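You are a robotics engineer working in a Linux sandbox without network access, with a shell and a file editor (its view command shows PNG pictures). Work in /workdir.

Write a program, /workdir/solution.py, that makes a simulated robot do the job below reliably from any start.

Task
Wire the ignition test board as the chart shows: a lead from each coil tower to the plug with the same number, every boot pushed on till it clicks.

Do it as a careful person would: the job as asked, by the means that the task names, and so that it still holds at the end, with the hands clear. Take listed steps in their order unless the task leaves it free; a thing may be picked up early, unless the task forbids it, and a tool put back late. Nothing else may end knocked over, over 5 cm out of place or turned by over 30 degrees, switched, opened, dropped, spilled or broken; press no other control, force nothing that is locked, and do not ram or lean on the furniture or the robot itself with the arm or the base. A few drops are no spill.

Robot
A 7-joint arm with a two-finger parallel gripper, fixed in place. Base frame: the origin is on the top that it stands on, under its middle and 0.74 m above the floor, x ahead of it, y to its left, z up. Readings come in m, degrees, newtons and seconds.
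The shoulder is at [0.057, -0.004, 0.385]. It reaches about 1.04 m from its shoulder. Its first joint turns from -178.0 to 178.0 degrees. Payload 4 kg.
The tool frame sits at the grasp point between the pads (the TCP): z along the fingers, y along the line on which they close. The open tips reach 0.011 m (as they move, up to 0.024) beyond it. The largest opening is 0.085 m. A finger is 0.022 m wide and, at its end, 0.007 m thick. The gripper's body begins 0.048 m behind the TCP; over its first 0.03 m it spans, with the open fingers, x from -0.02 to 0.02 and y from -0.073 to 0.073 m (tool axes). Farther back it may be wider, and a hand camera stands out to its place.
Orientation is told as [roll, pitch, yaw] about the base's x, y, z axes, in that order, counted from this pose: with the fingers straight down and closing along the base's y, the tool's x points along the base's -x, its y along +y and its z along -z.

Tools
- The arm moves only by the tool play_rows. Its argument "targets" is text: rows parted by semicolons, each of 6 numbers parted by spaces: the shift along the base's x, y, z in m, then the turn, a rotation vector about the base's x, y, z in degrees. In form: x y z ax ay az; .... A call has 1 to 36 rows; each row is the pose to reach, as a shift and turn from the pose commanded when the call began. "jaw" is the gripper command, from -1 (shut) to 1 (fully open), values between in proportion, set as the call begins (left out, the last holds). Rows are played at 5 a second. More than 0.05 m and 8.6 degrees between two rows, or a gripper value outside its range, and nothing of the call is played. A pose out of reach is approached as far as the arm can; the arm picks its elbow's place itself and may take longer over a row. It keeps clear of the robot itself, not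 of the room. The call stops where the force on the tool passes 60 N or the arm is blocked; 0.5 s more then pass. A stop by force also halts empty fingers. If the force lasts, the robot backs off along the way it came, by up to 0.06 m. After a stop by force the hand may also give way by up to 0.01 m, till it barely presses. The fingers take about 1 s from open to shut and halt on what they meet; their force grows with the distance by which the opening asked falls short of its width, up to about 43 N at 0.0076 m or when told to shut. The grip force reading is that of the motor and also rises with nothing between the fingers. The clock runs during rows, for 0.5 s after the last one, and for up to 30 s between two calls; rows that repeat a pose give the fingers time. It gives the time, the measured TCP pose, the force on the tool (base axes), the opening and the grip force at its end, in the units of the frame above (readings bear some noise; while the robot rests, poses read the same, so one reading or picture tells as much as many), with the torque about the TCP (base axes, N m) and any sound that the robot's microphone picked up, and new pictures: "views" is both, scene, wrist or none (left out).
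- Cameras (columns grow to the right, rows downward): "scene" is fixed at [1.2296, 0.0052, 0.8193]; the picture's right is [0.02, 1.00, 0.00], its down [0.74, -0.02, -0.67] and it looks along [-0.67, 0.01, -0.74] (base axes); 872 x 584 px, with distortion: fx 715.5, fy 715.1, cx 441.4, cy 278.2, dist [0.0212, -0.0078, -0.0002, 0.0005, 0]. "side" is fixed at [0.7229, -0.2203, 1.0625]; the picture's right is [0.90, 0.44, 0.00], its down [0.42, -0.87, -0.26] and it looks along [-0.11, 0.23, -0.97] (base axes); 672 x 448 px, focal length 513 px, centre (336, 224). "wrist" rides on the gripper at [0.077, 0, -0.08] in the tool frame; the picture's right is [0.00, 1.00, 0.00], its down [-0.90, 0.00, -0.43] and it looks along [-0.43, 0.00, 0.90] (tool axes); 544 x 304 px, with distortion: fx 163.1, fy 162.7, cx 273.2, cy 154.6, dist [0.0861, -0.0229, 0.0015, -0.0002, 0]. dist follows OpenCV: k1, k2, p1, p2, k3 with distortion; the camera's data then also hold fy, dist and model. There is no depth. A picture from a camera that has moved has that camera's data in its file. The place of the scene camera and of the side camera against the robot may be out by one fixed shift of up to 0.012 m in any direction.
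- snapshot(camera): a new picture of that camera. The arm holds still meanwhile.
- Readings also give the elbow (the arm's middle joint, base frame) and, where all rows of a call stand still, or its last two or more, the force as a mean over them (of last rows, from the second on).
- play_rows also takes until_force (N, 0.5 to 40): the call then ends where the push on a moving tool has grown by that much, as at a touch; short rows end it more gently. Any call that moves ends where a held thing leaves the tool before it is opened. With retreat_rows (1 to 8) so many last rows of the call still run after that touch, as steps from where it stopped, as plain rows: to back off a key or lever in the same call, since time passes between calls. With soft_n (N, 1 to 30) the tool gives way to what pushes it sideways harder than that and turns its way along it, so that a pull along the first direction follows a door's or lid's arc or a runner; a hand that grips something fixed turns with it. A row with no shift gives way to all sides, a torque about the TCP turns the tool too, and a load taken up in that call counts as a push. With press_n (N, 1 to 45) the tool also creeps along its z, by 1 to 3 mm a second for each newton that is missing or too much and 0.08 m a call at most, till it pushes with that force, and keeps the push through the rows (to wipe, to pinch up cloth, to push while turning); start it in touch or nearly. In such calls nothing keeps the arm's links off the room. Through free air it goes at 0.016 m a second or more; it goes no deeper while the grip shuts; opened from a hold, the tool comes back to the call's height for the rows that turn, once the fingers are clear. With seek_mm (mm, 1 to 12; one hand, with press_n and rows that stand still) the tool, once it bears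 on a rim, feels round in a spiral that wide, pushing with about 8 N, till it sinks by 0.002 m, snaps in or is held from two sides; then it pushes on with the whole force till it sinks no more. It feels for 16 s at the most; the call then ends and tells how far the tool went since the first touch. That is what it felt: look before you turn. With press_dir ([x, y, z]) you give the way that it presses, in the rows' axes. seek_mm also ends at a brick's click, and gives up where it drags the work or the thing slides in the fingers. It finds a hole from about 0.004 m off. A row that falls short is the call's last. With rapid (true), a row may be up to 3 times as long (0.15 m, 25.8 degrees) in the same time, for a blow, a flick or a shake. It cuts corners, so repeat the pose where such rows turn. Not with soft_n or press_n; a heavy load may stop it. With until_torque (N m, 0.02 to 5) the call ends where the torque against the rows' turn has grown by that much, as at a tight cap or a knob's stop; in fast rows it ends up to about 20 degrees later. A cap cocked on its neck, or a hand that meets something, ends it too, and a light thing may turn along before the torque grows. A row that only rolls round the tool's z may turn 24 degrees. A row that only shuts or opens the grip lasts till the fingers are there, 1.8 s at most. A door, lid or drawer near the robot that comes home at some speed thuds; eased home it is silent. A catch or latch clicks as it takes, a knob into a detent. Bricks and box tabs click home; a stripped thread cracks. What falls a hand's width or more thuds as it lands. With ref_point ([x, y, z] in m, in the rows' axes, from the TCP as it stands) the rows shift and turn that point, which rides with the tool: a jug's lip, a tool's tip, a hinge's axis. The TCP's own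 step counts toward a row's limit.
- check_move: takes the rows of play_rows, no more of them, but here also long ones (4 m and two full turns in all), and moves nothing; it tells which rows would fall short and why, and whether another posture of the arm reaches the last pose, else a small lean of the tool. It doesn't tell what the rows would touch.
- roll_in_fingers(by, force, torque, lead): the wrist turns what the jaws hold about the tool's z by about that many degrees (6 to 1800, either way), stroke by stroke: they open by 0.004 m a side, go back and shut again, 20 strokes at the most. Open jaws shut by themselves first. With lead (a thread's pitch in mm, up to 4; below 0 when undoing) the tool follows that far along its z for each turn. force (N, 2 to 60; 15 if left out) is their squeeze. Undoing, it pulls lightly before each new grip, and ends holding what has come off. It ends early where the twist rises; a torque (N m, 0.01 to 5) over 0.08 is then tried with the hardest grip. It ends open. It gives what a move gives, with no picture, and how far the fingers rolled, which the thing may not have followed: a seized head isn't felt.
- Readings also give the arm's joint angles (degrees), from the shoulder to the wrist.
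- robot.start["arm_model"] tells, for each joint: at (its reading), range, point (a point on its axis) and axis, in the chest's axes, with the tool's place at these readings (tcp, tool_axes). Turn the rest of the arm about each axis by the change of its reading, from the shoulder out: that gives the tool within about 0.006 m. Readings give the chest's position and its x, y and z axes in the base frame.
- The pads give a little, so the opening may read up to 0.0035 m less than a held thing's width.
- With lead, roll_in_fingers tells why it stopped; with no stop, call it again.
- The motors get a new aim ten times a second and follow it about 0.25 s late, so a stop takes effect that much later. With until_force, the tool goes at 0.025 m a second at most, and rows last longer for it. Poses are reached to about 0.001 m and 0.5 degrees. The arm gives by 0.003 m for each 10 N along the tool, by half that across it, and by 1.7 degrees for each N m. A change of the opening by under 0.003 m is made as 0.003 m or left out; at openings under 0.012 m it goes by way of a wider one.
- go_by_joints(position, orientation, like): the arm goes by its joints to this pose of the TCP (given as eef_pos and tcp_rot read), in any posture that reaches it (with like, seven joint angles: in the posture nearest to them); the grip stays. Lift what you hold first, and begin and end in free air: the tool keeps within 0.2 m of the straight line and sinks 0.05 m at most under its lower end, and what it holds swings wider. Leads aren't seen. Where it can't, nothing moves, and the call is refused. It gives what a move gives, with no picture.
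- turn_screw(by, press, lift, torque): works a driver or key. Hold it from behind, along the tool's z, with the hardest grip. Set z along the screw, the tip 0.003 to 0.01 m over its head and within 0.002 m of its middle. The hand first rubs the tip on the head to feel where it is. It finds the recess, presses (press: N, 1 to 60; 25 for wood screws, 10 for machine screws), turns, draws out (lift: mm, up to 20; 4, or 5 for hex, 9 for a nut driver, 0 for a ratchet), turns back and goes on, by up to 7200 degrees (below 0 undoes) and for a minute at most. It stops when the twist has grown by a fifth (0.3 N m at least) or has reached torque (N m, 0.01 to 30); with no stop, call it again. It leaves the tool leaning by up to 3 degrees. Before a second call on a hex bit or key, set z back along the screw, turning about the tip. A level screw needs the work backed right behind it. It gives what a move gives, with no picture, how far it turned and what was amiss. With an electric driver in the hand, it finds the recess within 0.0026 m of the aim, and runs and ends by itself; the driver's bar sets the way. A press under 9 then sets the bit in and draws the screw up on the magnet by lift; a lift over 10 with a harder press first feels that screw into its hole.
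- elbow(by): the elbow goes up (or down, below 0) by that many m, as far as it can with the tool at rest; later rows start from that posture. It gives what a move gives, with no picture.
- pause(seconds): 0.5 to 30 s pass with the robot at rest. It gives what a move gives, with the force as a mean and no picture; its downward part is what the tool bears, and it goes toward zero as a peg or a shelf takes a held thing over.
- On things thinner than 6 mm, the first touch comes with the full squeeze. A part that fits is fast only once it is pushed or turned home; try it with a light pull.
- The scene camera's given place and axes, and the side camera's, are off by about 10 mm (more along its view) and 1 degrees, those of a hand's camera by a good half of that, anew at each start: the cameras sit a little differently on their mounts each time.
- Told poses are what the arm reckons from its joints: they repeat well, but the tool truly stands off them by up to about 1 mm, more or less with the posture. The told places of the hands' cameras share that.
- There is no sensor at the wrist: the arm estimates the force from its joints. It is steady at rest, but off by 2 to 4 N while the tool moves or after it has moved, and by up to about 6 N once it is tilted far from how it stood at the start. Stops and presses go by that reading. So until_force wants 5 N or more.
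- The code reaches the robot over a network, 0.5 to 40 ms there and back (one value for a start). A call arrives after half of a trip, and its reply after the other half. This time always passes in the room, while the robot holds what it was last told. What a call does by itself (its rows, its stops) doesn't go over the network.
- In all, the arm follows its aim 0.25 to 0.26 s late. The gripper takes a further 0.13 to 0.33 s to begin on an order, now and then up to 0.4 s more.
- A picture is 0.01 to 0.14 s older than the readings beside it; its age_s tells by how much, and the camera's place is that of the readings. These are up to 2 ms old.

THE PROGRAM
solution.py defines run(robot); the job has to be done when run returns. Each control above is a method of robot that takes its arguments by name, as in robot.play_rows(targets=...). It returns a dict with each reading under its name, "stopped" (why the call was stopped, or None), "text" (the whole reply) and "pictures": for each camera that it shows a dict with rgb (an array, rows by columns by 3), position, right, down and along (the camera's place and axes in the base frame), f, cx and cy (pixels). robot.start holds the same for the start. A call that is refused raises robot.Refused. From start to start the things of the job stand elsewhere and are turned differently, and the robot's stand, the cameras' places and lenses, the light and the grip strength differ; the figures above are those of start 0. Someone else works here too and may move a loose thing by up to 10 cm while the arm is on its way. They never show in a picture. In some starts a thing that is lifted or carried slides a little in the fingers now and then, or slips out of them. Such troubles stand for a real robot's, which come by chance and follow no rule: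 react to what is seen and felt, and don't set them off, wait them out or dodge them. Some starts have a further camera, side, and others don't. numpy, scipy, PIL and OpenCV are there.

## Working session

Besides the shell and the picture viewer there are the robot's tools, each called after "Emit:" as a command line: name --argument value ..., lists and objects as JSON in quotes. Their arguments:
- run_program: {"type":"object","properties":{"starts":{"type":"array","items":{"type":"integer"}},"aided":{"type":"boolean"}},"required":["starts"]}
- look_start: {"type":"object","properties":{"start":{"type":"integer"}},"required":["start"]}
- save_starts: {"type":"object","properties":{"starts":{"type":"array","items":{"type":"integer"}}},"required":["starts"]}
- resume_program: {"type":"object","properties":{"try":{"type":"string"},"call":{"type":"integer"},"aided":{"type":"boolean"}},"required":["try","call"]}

Start 0 reads:
clock: 0.0
eef_pos: [0.4271, -0.317, 0.3186]
tcp_rot: [0.0, 0.0, 0.1]
contact_force: [0.0, 0.0, 0.0]
ft_torque: [0.0, 0.0, 0.0]
grip_width: 0.0852
grasp_force: 0.2
joint angles: [-36.9, 28.0, 6.3, 86.1, -3.2, 66.1, -136.2]
elbow: [0.2149, -0.1229, 0.756]
chest position: [-0.0001, 0.0001, 0.385]
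chest axes: [[1.0, 0.0004, 0.0], [-0.0004, 1.0, 0.0], [0.0, 0.0, 1.0]]
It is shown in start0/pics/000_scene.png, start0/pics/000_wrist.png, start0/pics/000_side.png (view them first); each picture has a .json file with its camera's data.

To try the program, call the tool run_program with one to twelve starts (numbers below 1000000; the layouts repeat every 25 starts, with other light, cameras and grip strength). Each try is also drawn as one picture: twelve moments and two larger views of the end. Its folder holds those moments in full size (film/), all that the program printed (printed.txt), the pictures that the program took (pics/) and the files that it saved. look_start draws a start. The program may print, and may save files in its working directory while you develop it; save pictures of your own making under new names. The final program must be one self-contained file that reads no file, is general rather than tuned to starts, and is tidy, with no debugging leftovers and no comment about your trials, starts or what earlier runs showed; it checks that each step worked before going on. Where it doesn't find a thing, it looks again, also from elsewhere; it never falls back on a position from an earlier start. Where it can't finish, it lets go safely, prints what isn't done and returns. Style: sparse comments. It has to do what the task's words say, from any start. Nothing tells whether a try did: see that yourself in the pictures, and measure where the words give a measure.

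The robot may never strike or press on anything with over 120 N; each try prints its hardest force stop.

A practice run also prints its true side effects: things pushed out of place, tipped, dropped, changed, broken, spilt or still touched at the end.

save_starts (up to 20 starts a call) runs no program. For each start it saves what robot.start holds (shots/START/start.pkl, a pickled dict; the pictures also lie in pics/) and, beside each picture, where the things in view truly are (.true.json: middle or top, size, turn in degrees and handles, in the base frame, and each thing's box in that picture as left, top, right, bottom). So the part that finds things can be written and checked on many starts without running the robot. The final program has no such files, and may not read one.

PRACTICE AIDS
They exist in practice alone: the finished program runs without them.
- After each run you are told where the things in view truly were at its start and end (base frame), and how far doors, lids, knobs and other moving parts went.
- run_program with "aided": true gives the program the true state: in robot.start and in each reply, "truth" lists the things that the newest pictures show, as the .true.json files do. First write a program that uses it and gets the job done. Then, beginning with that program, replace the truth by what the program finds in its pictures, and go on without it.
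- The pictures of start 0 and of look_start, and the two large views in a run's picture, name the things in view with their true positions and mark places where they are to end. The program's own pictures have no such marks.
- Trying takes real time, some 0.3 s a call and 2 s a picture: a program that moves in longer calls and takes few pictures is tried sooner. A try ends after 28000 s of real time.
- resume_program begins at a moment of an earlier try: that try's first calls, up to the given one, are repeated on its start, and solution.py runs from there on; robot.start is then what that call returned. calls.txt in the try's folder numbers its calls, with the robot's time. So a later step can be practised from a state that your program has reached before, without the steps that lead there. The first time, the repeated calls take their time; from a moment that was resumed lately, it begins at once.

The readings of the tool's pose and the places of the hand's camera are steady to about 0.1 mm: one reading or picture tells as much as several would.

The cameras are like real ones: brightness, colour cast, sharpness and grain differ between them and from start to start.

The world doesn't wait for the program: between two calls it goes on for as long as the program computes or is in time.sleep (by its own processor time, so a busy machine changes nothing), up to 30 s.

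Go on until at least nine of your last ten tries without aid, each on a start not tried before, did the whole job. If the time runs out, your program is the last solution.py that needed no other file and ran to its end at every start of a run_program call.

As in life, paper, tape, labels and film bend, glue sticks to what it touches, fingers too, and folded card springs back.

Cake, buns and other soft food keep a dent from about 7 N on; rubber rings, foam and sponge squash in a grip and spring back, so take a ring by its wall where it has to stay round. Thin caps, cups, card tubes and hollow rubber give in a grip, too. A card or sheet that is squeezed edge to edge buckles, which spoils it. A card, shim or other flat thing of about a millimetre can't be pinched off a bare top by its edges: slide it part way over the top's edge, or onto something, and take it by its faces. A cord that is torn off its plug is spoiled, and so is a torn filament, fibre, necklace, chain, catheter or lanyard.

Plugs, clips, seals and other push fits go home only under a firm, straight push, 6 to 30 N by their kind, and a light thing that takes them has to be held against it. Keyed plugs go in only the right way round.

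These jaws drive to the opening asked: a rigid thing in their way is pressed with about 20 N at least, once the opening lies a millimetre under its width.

```bash
cd /workdir; ls -laR . | head -50; cat start0/pics/*.json; nproc; free -g; python3 -c "import sys, numpy, scipy, cv2, PIL; print(sys.version, numpy.__version__, scipy.__version__, cv2.__version__, PIL.__version__)"; pip list 2>/dev/null | head -50
```

```text
.:
total 16
drwxr-xr-x  4 agent agent 4096 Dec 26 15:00 .
drwxr-xr-x 22 root  root  4096 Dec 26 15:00 ..
drwxr-xr-x  2 agent agent 4096 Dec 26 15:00 pics
drwxr-xr-x  3 agent agent 4096 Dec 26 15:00 start0

./pics:
total 8
drwxr-xr-x 2 agent agent 4096 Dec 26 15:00 .
drwxr-xr-x 4 agent agent 4096 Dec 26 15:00 ..

./start0:
total 12
drwxr-xr-x 3 agent agent 4096 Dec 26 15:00 .
drwxr-xr-x 4 agent agent 4096 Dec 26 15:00 ..
drwxr-xr-x 2 agent agent 4096 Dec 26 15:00 pics

./start0/pics:
total 1584
drwxr-xr-x 2 agent agent   4096 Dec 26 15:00 .
drwxr-xr-x 3 agent agent   4096 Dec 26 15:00 ..
-rw-r--r-- 1 agent agent    276 Jan  1  1970 000_scene.json
-rw-r--r-- 1 agent agent 820702 Jan  1  1970 000_scene.png
-rw-r--r-- 1 agent agent    197 Jan  1  1970 000_side.json
-rw-r--r-- 1 agent agent 512997 Jan  1  1970 000_side.png
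-rw-r--r-- 1 agent agent    276 Jan  1  1970 000_wrist.json
-rw-r--r-- 1 agent agent 260250 Jan  1  1970 000_wrist.png
{"position": [1.2296, 0.0052, 0.8193], "right": [0.0212, 0.9998, 0.0], "down": [0.7424, -0.0158, -0.6698], "along": [-0.6696, 0.0142, -0.7426], "f": 715.5, "cx": 441.4, "cy": 278.2, "fy": 715.1, "dist": [0.0212, -0.0078, -0.0002, 0.0005, 0], "model": "radial", "age_s": 0.094}{"position": [0.7229, -0.2203, 1.0625], "right": [0.8988, 0.4383, 0.0], "down": [0.4237, -0.8688, -0.2562], "along": [-0.1123, 0.2302, -0.9666], "f": 513.2, "cx": 336.0, "cy": 224.0, "age_s": 0.08}{"position": [0.3503, -0.3179, 0.3983], "right": [-0.0027, 1.0, -0.0006], "down": [0.9028, 0.0026, 0.4301], "along": [0.4301, 0.0006, -0.9028], "f": 163.1, "cx": 273.2, "cy": 154.6, "fy": 162.7, "dist": [0.0861, -0.0229, 0.0015, -0.0002, 0], "model": "radial", "age_s": 0.053}2
               total        used        free      shared  buff/cache   available
Mem:               3           0           3           0           0           3
Swap:              0           0           0
3.13.15 (main, Aug  5 2026, 12:25:43) [GCC 15.3.0] 2.3.5 1.16.1 4.12.0 12.3.0
```

View /workdir/start0/pics/000_scene.png

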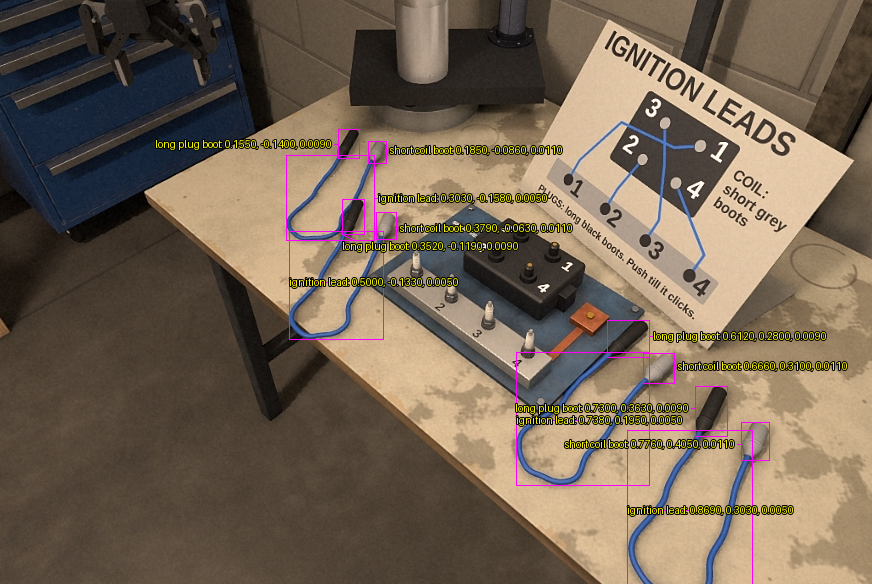

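View /workdir/start0/pics/000_wrist.png

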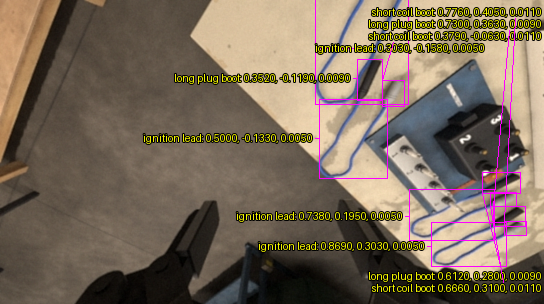

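View /workdir/start0/pics/000_side.png

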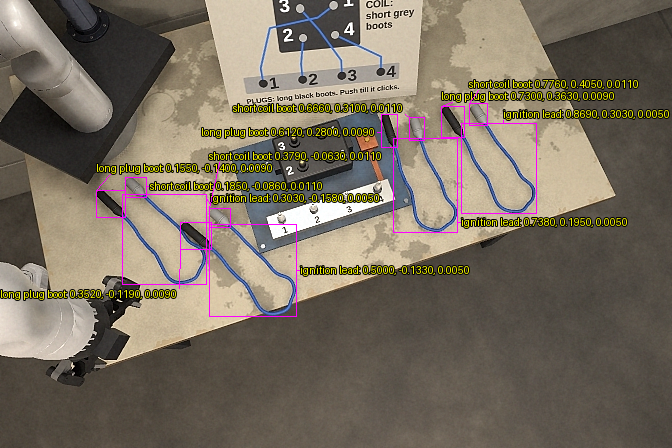

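Emit:
save_starts --starts '[0,1,2,3,4,5,6,7,8,9,10,11,12,13,14,15,16,17,18,19]'

```text
shots/0: start.pkl, pics/000_scene.true.json, pics/000_wrist.true.json, pics/000_side.true.json
shots/1: start.pkl, pics/000_scene.true.json, pics/000_wrist.true.json, pics/000_side.true.json
shots/2: start.pkl, pics/000_scene.true.json, pics/000_wrist.true.json, pics/000_side.true.json
shots/3: start.pkl, pics/000_scene.true.json, pics/000_wrist.true.json, pics/000_side.true.json
shots/4: start.pkl, pics/000_scene.true.json, pics/000_wrist.true.json, pics/000_side.true.json
shots/5: start.pkl, pics/000_scene.true.json, pics/000_wrist.true.json, pics/000_side.true.json
shots/6: start.pkl, pics/000_scene.true.json, pics/000_wrist.true.json, pics/000_side.true.json
shots/7: start.pkl, pics/000_scene.true.json, pics/000_wrist.true.json, pics/000_side.true.json
shots/8: start.pkl, pics/000_scene.true.json, pics/000_wrist.true.json, pics/000_side.true.json
shots/9: start.pkl, pics/000_scene.true.json, pics/000_wrist.true.json, pics/000_side.true.json
shots/10: start.pkl, pics/000_scene.true.json, pics/000_wrist.true.json, pics/000_side.true.json
shots/11: start.pkl, pics/000_scene.true.json, pics/000_wrist.true.json, pics/000_side.true.json
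shots/12: start.pkl, pics/000_scene.true.json, pics/000_wrist.true.json, pics/000_side.true.json
shots/13: start.pkl, pics/000_scene.true.json, pics/000_wrist.true.json, pics/000_side.true.json
shots/14: start.pkl, pics/000_scene.true.json, pics/000_wrist.true.json, pics/000_side.true.json
shots/15: start.pkl, pics/000_scene.true.json, pics/000_wrist.true.json, pics/000_side.true.json
shots/16: start.pkl, pics/000_scene.true.json, pics/000_wrist.true.json, pics/000_side.true.json
shots/17: start.pkl, pics/000_scene.true.json, pics/000_wrist.true.json, pics/000_side.true.json
shots/18: start.pkl, pics/000_scene.true.json, pics/000_wrist.true.json, pics/000_side.true.json
shots/19: start.pkl, pics/000_scene.true.json, pics/000_wrist.true.json, pics/000_side.true.json
```

```bash
cd /workdir; ls -R shots/0 shots/1; cat shots/0/pics/000_scene.true.json; echo; python3 -c "
import pickle
s=pickle.load(open('shots/0/start.pkl','rb'))
for k,v in s.items():
    if k=='pictures':
        for c,p in v.items(): print(c,{a:(b if a!='rgb' else b.shape) for a,b in p.items()})
    else: print(k,':',v)
"
for i in $(seq 0 19); do ls shots/$i/pics | tr '\n' ' '; echo; done
```

```text
shots/0:
pics
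start.pkl

shots/0/pics:
000_scene.json
000_scene.png
000_scene.true.json
000_side.json
000_side.png
000_side.true.json
000_wrist.json
000_wrist.png
000_wrist.true.json

shots/1:
pics
start.pkl

shots/1/pics:
000_scene.json
000_scene.png
000_scene.true.json
000_side.json
000_side.png
000_side.true.json
000_wrist.json
000_wrist.png
000_wrist.true.json
{"time_s": 0.0, "things": [{"name": "ignition lead", "centre": [0.303, -0.158, 0.005], "corners": [[0.391, -0.154, 0.004], [0.206, -0.092, 0.011], [0.189, -0.15, 0.009], [0.37, -0.219, 0.004]], "top_z": 0.011, "box": [286, 155, 374, 240]}, {"name": "long plug boot", "centre": [0.155, -0.14, 0.009], "size": [0.019, 0.018, 0.075], "yaw": 74.0, "tilt": 90, "foot_top_z": [0.0, 0.018], "box": [338, 129, 359, 158]}, {"name": "short coil boot", "centre": [0.185, -0.086, 0.011], "size": [0.022, 0.021, 0.048], "yaw": 74.0, "tilt": 90, "foot_top_z": [0.0, 0.021], "box": [368, 141, 386, 163]}, {"name": "ignition lead", "centre": [0.5, -0.133, 0.005], "corners": [[0.587, -0.125, 0.004], [0.4, -0.068, 0.011], [0.387, -0.127, 0.009], [0.57, -0.19, 0.003]], "top_z": 0.011, "box": [289, 231, 383, 339]}, {"name": "long plug boot", "centre": [0.352, -0.119, 0.009], "size": [0.019, 0.018, 0.075], "yaw": 77.0, "tilt": 90, "foot_top_z": [0.0, 0.018], "box": [342, 199, 364, 234]}, {"name": "short coil boot", "centre": [0.379, -0.063, 0.011], "size": [0.022, 0.021, 0.048], "yaw": 77.0, "tilt": 90, "foot_top_z": [0.0, 0.021], "box": [376, 212, 396, 239]}, {"name": "ignition lead", "centre": [0.738, 0.195, 0.005], "corners": [[0.681, 0.294, 0.011], [0.636, 0.254, 0.009], [0.772, 0.115, 0.004], [0.822, 0.16, 0.004]], "top_z": 0.011, "box": [516, 352, 649, 485]}, {"name": "long plug boot", "centre": [0.612, 0.28, 0.009], "size": [0.019, 0.018, 0.075],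 "yaw": 41.0, "tilt": 90, "foot_top_z": [0.0, 0.018], "box": [607, 320, 649, 357]}, {"name": "short coil boot", "centre": [0.666, 0.31, 0.011], "size": [0.022, 0.021, 0.048], "yaw": 42.0, "tilt": 90, "foot_top_z": [0.0, 0.021], "box": [643, 353, 674, 383]}, {"name": "ignition lead", "centre": [0.869, 0.303, 0.005], "corners": [[0.955, 0.283, 0.004], [0.794, 0.392, 0.011], [0.759, 0.343, 0.009], [0.916, 0.228, 0.004]], "top_z": 0.012, "box": [627, 430, 752, 587]}, {"name": "long plug boot", "centre": [0.73, 0.363, 0.009], "size": [0.019, 0.018, 0.075], "yaw": 55.0, "tilt": 90, "foot_top_z": [0.0, 0.018], "box": [695, 386, 727, 436]}, {"name": "short coil boot", "centre": [0.776, 0.405, 0.011], "size": [0.022, 0.021, 0.048], "yaw": 55.0, "tilt": 90, "foot_top_z": [0.0, 0.021], "box": [741, 422, 769, 460]}]}
stopped : None
text : clock: 0.0
eef_pos: [0.4271, -0.317, 0.3186]
tcp_rot: [0.0, 0.0, 0.1]
contact_force: [0.0, 0.0, 0.0]
ft_torque: [0.0, 0.0, 0.0]
grip_width: 0.0852
grasp_force: 0.2
joint angles: [-36.9, 28.0, 6.3, 86.1, -3.2, 66.1, -136.2]
elbow: [0.2149, -0.1229, 0.756]
chest position: [-0.0001, 0.0001, 0.385]
chest axes: [[1.0, 0.0004, 0.0], [-0.0004, 1.0, 0.0], [0.0, 0.0, 1.0]]
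clock : 0.0
eef_pos : [0.4271, -0.317, 0.3186]
tcp_rot : [0.0, 0.0, 0.1]
contact_force : [0.0, 0.0, 0.0]
ft_torque : [0.0, 0.0, 0.0]
grip_width : 0.0852
grasp_force : 0.2
joint angles : [-36.9, 28.0, 6.3, 86.1, -3.2, 66.1, -136.2]
elbow : [0.2149, -0.1229, 0.756]
chest position : [-0.0001, 0.0001, 0.385]
chest axes : [[1.0, 0.0004, 0.0], [-0.0004, 1.0, 0.0], [0.0, 0.0, 1.0]]
scene {'position': array([1.2296, 0.0052, 0.8193]), 'right': array([0.0212, 0.9998, 0.    ]), 'down': array([ 0.7424, -0.0158, -0.6698]), 'along': array([-0.6696,  0.0142, -0.7426]), 'f': 715.5, 'cx': 441.4, 'cy': 278.2, 'fy': 715.1, 'dist': array([ 0.0212, -0.0078, -0.0002,  0.0005,  0.    ]), 'model': 'radial', 'age_s': 0.094, 'rgb': (584, 872, 3)}
wrist {'position': array([ 0.3503, -0.3179,  0.3983]), 'right': array([-2.7e-03,  1.0e+00, -6.0e-04]), 'down': array([0.9028, 0.0026, 0.4301]), 'along': array([ 4.301e-01,  6.000e-04, -9.028e-01]), 'f': 163.1, 'cx': 273.2, 'cy': 154.6, 'fy': 162.7, 'dist': array([ 0.0861, -0.0229,  0.0015, -0.0002,  0.    ]), 'model': 'radial', 'age_s': 0.053, 'rgb': (304, 544, 3)}
side {'position': array([ 0.7229, -0.2203,  1.0625]), 'right': array([0.8988, 0.4383, 0.    ]), 'down': array([ 0.4237, -0.8688, -0.2562]), 'along': array([-0.1123,  0.2302, -0.9666]), 'f': 513.2, 'cx': 336.0, 'cy': 224.0, 'age_s': 0.08, 'rgb': (448, 672, 3)}
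arm_model : {'at': [-36.91, 27.99, 6.31, 86.11, -3.24, 66.07, -136.16], 'range': [[-175.0, 175.0], [-126.0, 126.0], [-175.0, 175.0], [2.0, 145.0], [-175.0, 175.0], [-117.0, 117.0], [-175.0, 175.0]], 'point': [[0.06, 0.0, -0.1283], [0.0568, -0.0043, 0.0], [0.1319, -0.0687, 0.1858], [0.2151, -0.1233, 0.3712], [0.3569, -0.2505, 0.2864], [0.427, -0.3174, 0.2434], [0.4271, -0.3173, 0.076]], 'axis': [[0.0, 0.0, 1.0], [0.6006, 0.7995, 0.0], [-0.3753, 0.2819, -0.883], [0.6745, 0.7364, -0.0516], [-0.6598, 0.6327, 0.4055], [0.6922, 0.7217, 0.0001], [-0.0002, 0.0001, 1.0]], 'slides': [False, False, False, False, False, False, False], 'tcp': [0.4271, -0.3173, -0.0661], 'tool_axes': [[-1.0, -0.0006, -0.0002], [-0.0006, 1.0, -0.0001], [0.0002, -0.0001, -1.0]]}
000_scene.json 000_scene.png 000_scene.true.json 000_side.json 000_side.png 000_side.true.json 000_wrist.json 000_wrist.png 000_wrist.true.json 
000_scene.json 000_scene.png 000_scene.true.json 000_side.json 000_side.png 000_side.true.json 000_wrist.json 000_wrist.png 000_wrist.true.json 
000_scene.json 000_scene.png 000_scene.true.json 000_side.json 000_side.png 000_side.true.json 000_wrist.json 000_wrist.png 000_wrist.true.json 
000_scene.json 000_scene.png 000_scene.true.json 000_side.json 000_side.png 000_side.true.json 000_wrist.json 000_wrist.png 000_wrist.true.json 
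000_scene.json 000_scene.png 000_scene.true.json 000_side.json 000_side.png 000_side.true.json 000_wrist.json 000_wrist.png 000_wrist.true.json 
000_scene.json 000_scene.png 000_scene.true.json 000_side.json 000_side.png 000_side.true.json 000_wrist.json 000_wrist.png 000_wrist.true.json 
000_scene.json 000_scene.png 000_scene.true.json 000_side.json 000_side.png 000_side.true.json 000_wrist.json 000_wrist.png 000_wrist.true.json 
000_scene.json 000_scene.png 000_scene.true.json 000_side.json 000_side.png 000_side.true.json 000_wrist.json 000_wrist.png 000_wrist.true.json 
000_scene.json 000_scene.png 000_scene.true.json 000_side.json 000_side.png 000_side.true.json 000_wrist.json 000_wrist.png 000_wrist.true.json 
000_scene.json 000_scene.png 000_scene.true.json 000_side.json 000_side.png 000_side.true.json 000_wrist.json 000_wrist.png 000_wrist.true.json 
000_scene.json 000_scene.png 000_scene.true.json 000_side.json 000_side.png 000_side.true.json 000_wrist.json 000_wrist.png 000_wrist.true.json 
000_scene.json 000_scene.png 000_scene.true.json 000_side.json 000_side.png 000_side.true.json 000_wrist.json 000_wrist.png 000_wrist.true.json 
000_scene.json 000_scene.png 000_scene.true.json 000_side.json 000_side.png 000_side.true.json 000_wrist.json 000_wrist.png 000_wrist.true.json 
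000_scene.json 000_scene.png 000_scene.true.json 000_side.json 000_side.png 000_side.true.json 000_wrist.json 000_wrist.png 000_wrist.true.json 
000_scene.json 000_scene.png 000_scene.true.json 000_side.json 000_side.png 000_side.true.json 000_wrist.json 000_wrist.png 000_wrist.true.json 
000_scene.json 000_scene.png 000_scene.true.json 000_side.json 000_side.png 000_side.true.json 000_wrist.json 000_wrist.png 000_wrist.true.json 
000_scene.json 000_scene.png 000_scene.true.json 000_side.json 000_side.png 000_side.true.json 000_wrist.json 000_wrist.png 000_wrist.true.json 
000_scene.json 000_scene.png 000_scene.true.json 000_side.json 000_side.png 000_side.true.json 000_wrist.json 000_wrist.png 000_wrist.true.json 
000_scene.json 000_scene.png 000_scene.true.json 000_side.json 000_side.png 000_side.true.json 000_wrist.json 000_wrist.png 000_wrist.true.json 
000_scene.json 000_scene.png 000_scene.true.json 000_side.json 000_side.png 000_side.true.json 000_wrist.json 000_wrist.png 000_wrist.true.json 
```

```bash
cd /workdir; mkdir -p view; python3 -c "
import cv2, numpy as np
for g in range(5):
    ims=[cv2.resize(cv2.imread(f'shots/{i}/pics/000_scene.png'),(872,584)) for i in range(g*4,g*4+4)]
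    cv2.imwrite(f'view/m{g}.png',np.vstack([np.hstack(ims[:2]),np.hstack(ims[2:])]))
import pickle
for i in range(20):
    s=pickle.load(open(f'shots/{i}/start.pkl','rb'))
    print(i,s['eef_pos'],s['tcp_rot'],s['chest position'],s['joint angles'])
    for c,p in s['pictures'].items(): print('   ',c,p['rgb'].shape,p['position'],p['along'],p['f'],p.get('dist'))
"
```

```text
0 [0.4271, -0.317, 0.3186] [0.0, 0.0, 0.1] [-0.0001, 0.0001, 0.385] [-36.9, 28.0, 6.3, 86.1, -3.2, 66.1, -136.2]
    scene (584, 872, 3) [1.2296 0.0052 0.8193] [-0.6696  0.0142 -0.7426] 715.5 [ 0.0212 -0.0078 -0.0002  0.0005  0.    ]
    wrist (304, 544, 3) [ 0.3503 -0.3179  0.3983] [ 4.301e-01  6.000e-04 -9.028e-01] 163.1 [ 0.0861 -0.0229  0.0015 -0.0002  0.    ]
    side (448, 672, 3) [ 0.7229 -0.2203  1.0625] [-0.1123  0.2302 -0.9666] 513.2 None
1 [0.4341, -0.2752, 0.2664] [-0.1, -0.1, 0.0] [0.0001, -0.0, 0.3848] [-26.1, 29.3, 15.4, 95.6, -9.0, 56.2, -135.4]
    scene (584, 872, 3) [ 1.2427 -0.4108  0.6909] [-0.7237  0.3111 -0.616 ] 665.0 [ 0.0212 -0.0078 -0.0002  0.0005  0.    ]
    wrist (304, 544, 3) [ 0.3574 -0.2758  0.3461] [ 4.316e-01 -4.000e-04 -9.021e-01] 163.1 [ 0.0861 -0.0229  0.0015 -0.0002  0.    ]
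    side (448, 672, 3) [0.5937 0.192  1.076 ] [-0.0183 -0.168  -0.9856] 435.6 None
2 [0.5436, -0.0059, 0.2563] [0.0, -0.1, -0.1] [0.0, 0.0001, 0.3848] [-33.4, 45.3, -57.6, 90.7, 40.7, 67.0, 146.8]
    scene (584, 872, 3) [ 1.3755 -0.0333  1.1303] [-0.6203 -0.0087 -0.7843] 811.3 [ 0.0212 -0.0078 -0.0002  0.0005  0.    ]
    wrist (304, 544, 3) [ 0.4671 -0.0071  0.3359] [ 0.4312  0.001  -0.9022] 163.1 [ 0.0861 -0.0229  0.0015 -0.0002  0.    ]
    side (448, 672, 3) [0.6951 0.0274 1.0829] [-0.1296 -0.0603 -0.9897] 500.8 None
3 [0.4721, 0.269, 0.3248] [0.0, 0.0, 0.1] [-0.0001, -0.0001, 0.3848] [17.9, 30.9, -24.4, 83.2, 13.2, 68.6, 136.0]
    scene (584, 872, 3) [1.2582 0.418  0.6467] [-0.7486 -0.3223 -0.5794] 680.7 [ 0.0212 -0.0078 -0.0002  0.0005  0.    ]
    wrist (304, 544, 3) [0.3953 0.27   0.4043] [ 0.4322  0.0019 -0.9017] 163.1 [ 0.0861 -0.0229  0.0015 -0.0002  0.    ]
    side (448, 672, 3) [ 0.5791 -0.0348  1.105 ] [-0.0201  0.0578 -0.9981] 454.8 None
4 [0.4191, 0.1175, 0.3342] [0.0, 0.0, -0.1] [0.0002, 0.0, 0.3848] [-18.8, 20.6, -48.8, 103.2, 17.1, 63.9, 144.1]
    scene (584, 872, 3) [1.4967 0.5531 0.934 ] [-0.7107 -0.3416 -0.615 ] 811.3 [ 0.0212 -0.0078 -0.0002  0.0005  0.    ]
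    wrist (304, 544, 3) [0.3414 0.1178 0.4139] [ 4.304e-01  1.000e-04 -9.027e-01] 163.1 [ 0.0861 -0.0229  0.0015 -0.0002  0.    ]
    side (448, 672, 3) [ 0.5435 -0.0145  1.1423] [ 0.0878  0.0574 -0.9945] 376.9 None
5 [0.5036, 0.1389, 0.3097] [0.0, -0.1, 0.0] [-0.0001, 0.0001, 0.3849] [-10.1, 32.9, -43.7, 90.0, 24.1, 66.8, 141.4]
    scene (584, 872, 3) [0.8083 1.116  1.1332] [-0.3138 -0.5334 -0.7855] 811.3 [ 0.0212 -0.0078 -0.0002  0.0005  0.    ]
    wrist (304, 544, 3) [0.4268 0.1385 0.3893] [ 4.314e-01 -3.000e-04 -9.022e-01] 163.1 [ 0.0861 -0.0229  0.0015 -0.0002  0.    ]
    side (448, 672, 3) [0.2257 0.4107 1.1329] [ 0.1431  0.0123 -0.9896] 504.8 None
6 [0.541, 0.0602, 0.3446] [0.1, -0.2, 0.0] [-0.0, 0.0001, 0.3846] [-23.8, 36.7, -54.2, 82.1, 30.0, 76.2, 148.0]
    scene (584, 872, 3) [0.4247 0.6428 0.6841] [ 0.1429 -0.7905 -0.5956] 757.6 [ 0.0212 -0.0078 -0.0002  0.0005  0.    ]
    wrist (304, 544, 3) [0.4645 0.0597 0.424 ] [ 4.337e-01 -3.000e-04 -9.010e-01] 163.1 [ 0.0861 -0.0229  0.0015 -0.0002  0.    ]
    side (448, 672, 3) [ 0.6436 -0.266   1.1054] [ 0.0165  0.1277 -0.9917] 422.4 None
7 [0.4243, -0.3797, 0.2598] [0.0, 0.0, 0.0] [0.0001, 0.0, 0.3848] [-44.6, 36.7, 2.9, 82.5, -2.0, 60.9, -132.1]
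    scene (584, 872, 3) [ 1.3475 -0.4125  0.6478] [-0.8063  0.2193 -0.5493] 796.0 [ 0.0212 -0.0078 -0.0002  0.0005  0.    ]
    wrist (304, 544, 3) [ 0.3469 -0.3791  0.3397] [ 4.286e-01 -8.000e-04 -9.035e-01] 163.1 [ 0.0861 -0.0229  0.0015 -0.0002  0.    ]
    side (448, 672, 3) [ 0.6863 -0.0095  1.1207] [-0.0627 -0.1173 -0.9911] 498.1 None
8 [0.5361, -0.0904, 0.2991] [0.0, 0.0, 0.0] [0.0, 0.0, 0.3848] [20.7, 36.1, 52.3, 89.4, -29.8, 69.5, -142.9]
    scene (584, 872, 3) [ 1.4896 -0.1618  0.9912] [-0.7524  0.0773 -0.6542] 811.3 [ 0.0212 -0.0078 -0.0002  0.0005  0.    ]
    wrist (304, 544, 3) [ 0.4582 -0.0906  0.379 ] [ 0.4305  0.     -0.9026] 163.1 [ 0.0861 -0.0229  0.0015 -0.0002  0.    ]
    side (448, 672, 3) [0.6216 0.2992 1.0494] [-0.0737 -0.2713 -0.9597] 477.1 None
9 [0.3502, 0.3423, 0.2707] [0.1, 0.1, -0.1] [-0.0001, 0.0001, 0.3847] [44.1, 27.3, -7.8, 97.7, 4.2, 55.3, 126.5]
    scene (584, 872, 3) [1.5108 0.5494 0.799 ] [-0.7867 -0.3206 -0.5276] 811.3 [ 0.0212 -0.0078 -0.0002  0.0005  0.    ]
    wrist (304, 544, 3) [0.2724 0.3428 0.3505] [ 0.4304 -0.0012 -0.9026] 163.1 [ 0.0861 -0.0229  0.0015 -0.0002  0.    ]
    side (448, 672, 3) [ 0.6883 -0.0385  1.0542] [-0.1943  0.1621 -0.9675] 542.1 None
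10 [0.3166, -0.3333, 0.3606] [0.0, 0.0, 0.0] [0.0001, 0.0, 0.3849] [-49.5, 17.6, 4.1, 94.0, -1.3, 68.4, -126.0]
    scene (584, 872, 3) [0.3375 0.6118 1.237 ] [ 0.2113 -0.5061 -0.8362] 770.9 [ 0.0212 -0.0078 -0.0002  0.0005  0.    ]
    wrist (304, 544, 3) [ 0.2407 -0.3333  0.4401] [ 4.300e-01 -2.000e-04 -9.028e-01] 163.1 [ 0.0861 -0.0229  0.0015 -0.0002  0.    ]
    side (448, 672, 3) [0.9422 0.0775 1.4197] [-0.2888 -0.1378 -0.9474] 615.4 None
11 [0.1444, 0.5087, 0.3058] [0.1, -0.1, 0.0] [0.0, -0.0001, 0.3848] [75.9, 32.9, -7.6, 80.6, 4.5, 66.7, 95.9]
    scene (584, 872, 3) [0.6709 1.2    1.1669] [-0.2156 -0.5652 -0.7963] 811.3 [ 0.0212 -0.0078 -0.0002  0.0005  0.    ]
    wrist (304, 544, 3) [0.0665 0.5079 0.3851] [ 0.4316  0.0026 -0.902 ] 163.1 [ 0.0861 -0.0229  0.0015 -0.0002  0.    ]
    side (448, 672, 3) [0.626  0.5261 1.0755] [-0.1861 -0.0786 -0.9794] 494.4 None
12 [0.4587, 0.2921, 0.3226] [0.1, -0.1, -0.1] [0.0, -0.0, 0.3848] [26.2, 30.1, -15.9, 83.3, 8.5, 67.7, 136.7]
    scene (584, 872, 3) [ 1.4586 -0.6428  0.9791] [-0.6556  0.365  -0.661 ] 811.3 [ 0.0212 -0.0078 -0.0002  0.0005  0.    ]
    wrist (304, 544, 3) [0.382  0.2912 0.402 ] [ 0.4312  0.0018 -0.9023] 163.1 [ 0.0861 -0.0229  0.0015 -0.0002  0.    ]
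    side (448, 672, 3) [ 0.7044 -0.0259  1.1055] [-0.1224 -0.071  -0.9899] 476.1 None
13 [0.4125, 0.1001, 0.2991] [0.0, 0.0, 0.0] [-0.0001, 0.0001, 0.3847] [-27.2, 26.1, -59.0, 108.9, 26.0, 59.6, 137.1]
    scene (584, 872, 3) [ 0.7284 -0.7703  0.668 ] [-0.138   0.8134 -0.5652] 692.6 [ 0.0212 -0.0078 -0.0002  0.0005  0.    ]
    wrist (304, 544, 3) [0.3348 0.0998 0.3788] [ 0.4303  0.0019 -0.9027] 163.1 [ 0.0861 -0.0229  0.0015 -0.0002  0.    ]
    side (448, 672, 3) [ 0.8835 -0.2053  1.4497] [-0.2191  0.2321 -0.9477] 615.4 None
14 [0.3474, 0.2445, 0.2657] [0.0, 0.0, 0.0] [0.0002, -0.0, 0.3847] [30.0, 20.2, -13.2, 111.3, 6.0, 49.2, 133.6]
    scene (584, 872, 3) [1.2464 0.1756 0.7617] [-0.6909 -0.1543 -0.7063] 646.7 [ 0.0212 -0.0078 -0.0002  0.0005  0.    ]
    wrist (304, 544, 3) [0.2699 0.2441 0.3443] [ 0.4304 -0.0012 -0.9027] 163.1 [ 0.0861 -0.0229  0.0015 -0.0002  0.    ]
    side (448, 672, 3) [ 0.7317 -0.1137  1.0582] [-0.1861  0.1923 -0.9635] 549.9 None
15 [0.4465, -0.2957, 0.366] [0.1, 0.0, 0.0] [-0.0001, 0.0001, 0.3847] [-27.5, 26.2, 16.0, 80.5, -7.4, 74.3, -136.1]
    scene (584, 872, 3) [1.4311 0.2425 1.1283] [-0.619  -0.1447 -0.772 ] 811.3 [ 0.0212 -0.0078 -0.0002  0.0005  0.    ]
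    wrist (304, 544, 3) [ 0.3705 -0.2953  0.4455] [ 0.4321  0.0021 -0.9019] 163.1 [ 0.0861 -0.0229  0.0015 -0.0002  0.    ]
    side (448, 672, 3) [ 0.7074 -0.1864  1.0835] [-0.0535  0.2122 -0.9758] 474.4 None
16 [0.2884, -0.3147, 0.2845] [0.1, 0.1, -0.1] [-0.0001, 0.0002, 0.3848] [-52.2, 19.0, 2.6, 107.8, -1.0, 53.3, -124.8]
    scene (584, 872, 3) [0.0954 0.4107 0.7988] [ 0.4687 -0.5046 -0.725 ] 579.4 [ 0.0212 -0.0078 -0.0002  0.0005  0.    ]
    wrist (304, 544, 3) [ 0.2117 -0.3138  0.3643] [ 0.4298 -0.     -0.9029] 163.1 [ 0.0861 -0.0229  0.0015 -0.0002  0.    ]
    side (448, 672, 3) [0.7079 0.1882 1.0652] [-0.0901 -0.2714 -0.9582] 454.1 None
17 [0.4434, 0.3409, 0.3599] [0.0, 0.0, 0.1] [-0.0001, 0.0, 0.3847] [36.7, 30.3, -8.2, 74.7, 4.2, 75.3, 135.2]
    scene (584, 872, 3) [ 0.1989 -0.6635  0.6412] [ 0.3358  0.7182 -0.6095] 605.1 [ 0.0212 -0.0078 -0.0002  0.0005  0.    ]
    wrist (304, 544, 3) [0.3666 0.3421 0.4394] [ 4.280e-01  3.000e-04 -9.037e-01] 163.1 [ 0.0861 -0.0229  0.0015 -0.0002  0.    ]
    side (448, 672, 3) [ 0.8199 -0.0877  1.0718] [-0.2305  0.1066 -0.9672] 468.5 None
18 [0.5409, 0.0503, 0.2697] [0.1, 0.0, 0.0] [0.0001, -0.0, 0.3846] [-27.6, 45.3, -60.0, 89.5, 40.9, 69.6, 140.1]
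    scene (584, 872, 3) [1.2129 0.3852 0.7042] [-0.7239 -0.2407 -0.6465] 769.5 [ 0.0212 -0.0078 -0.0002  0.0005  0.    ]
    wrist (304, 544, 3) [0.4635 0.0507 0.3495] [ 4.288e-01  8.000e-04 -9.034e-01] 163.1 [ 0.0861 -0.0229  0.0015 -0.0002  0.    ]
    side (448, 672, 3) [0.3985 0.1679 1.0957] [ 0.1506 -0.0979 -0.9837] 455.1 None
19 [0.511, -0.1852, 0.3623] [0.0, 0.0, 0.1] [-0.0002, 0.0, 0.3848] [2.5, 29.5, 40.8, 81.5, -19.3, 76.1, -140.8]
    scene (584, 872, 3) [1.2863 0.2528 0.6927] [-0.7221 -0.2117 -0.6586] 657.1 [ 0.0212 -0.0078 -0.0002  0.0005  0.    ]
    wrist (304, 544, 3) [ 0.4332 -0.1856  0.4418] [ 4.303e-01  1.000e-04 -9.027e-01] 163.1 [ 0.0861 -0.0229  0.0015 -0.0002  0.    ]
    side (448, 672, 3) [ 0.8627 -0.0951  1.0219] [-0.2642  0.1038 -0.9589] 468.5 None
```

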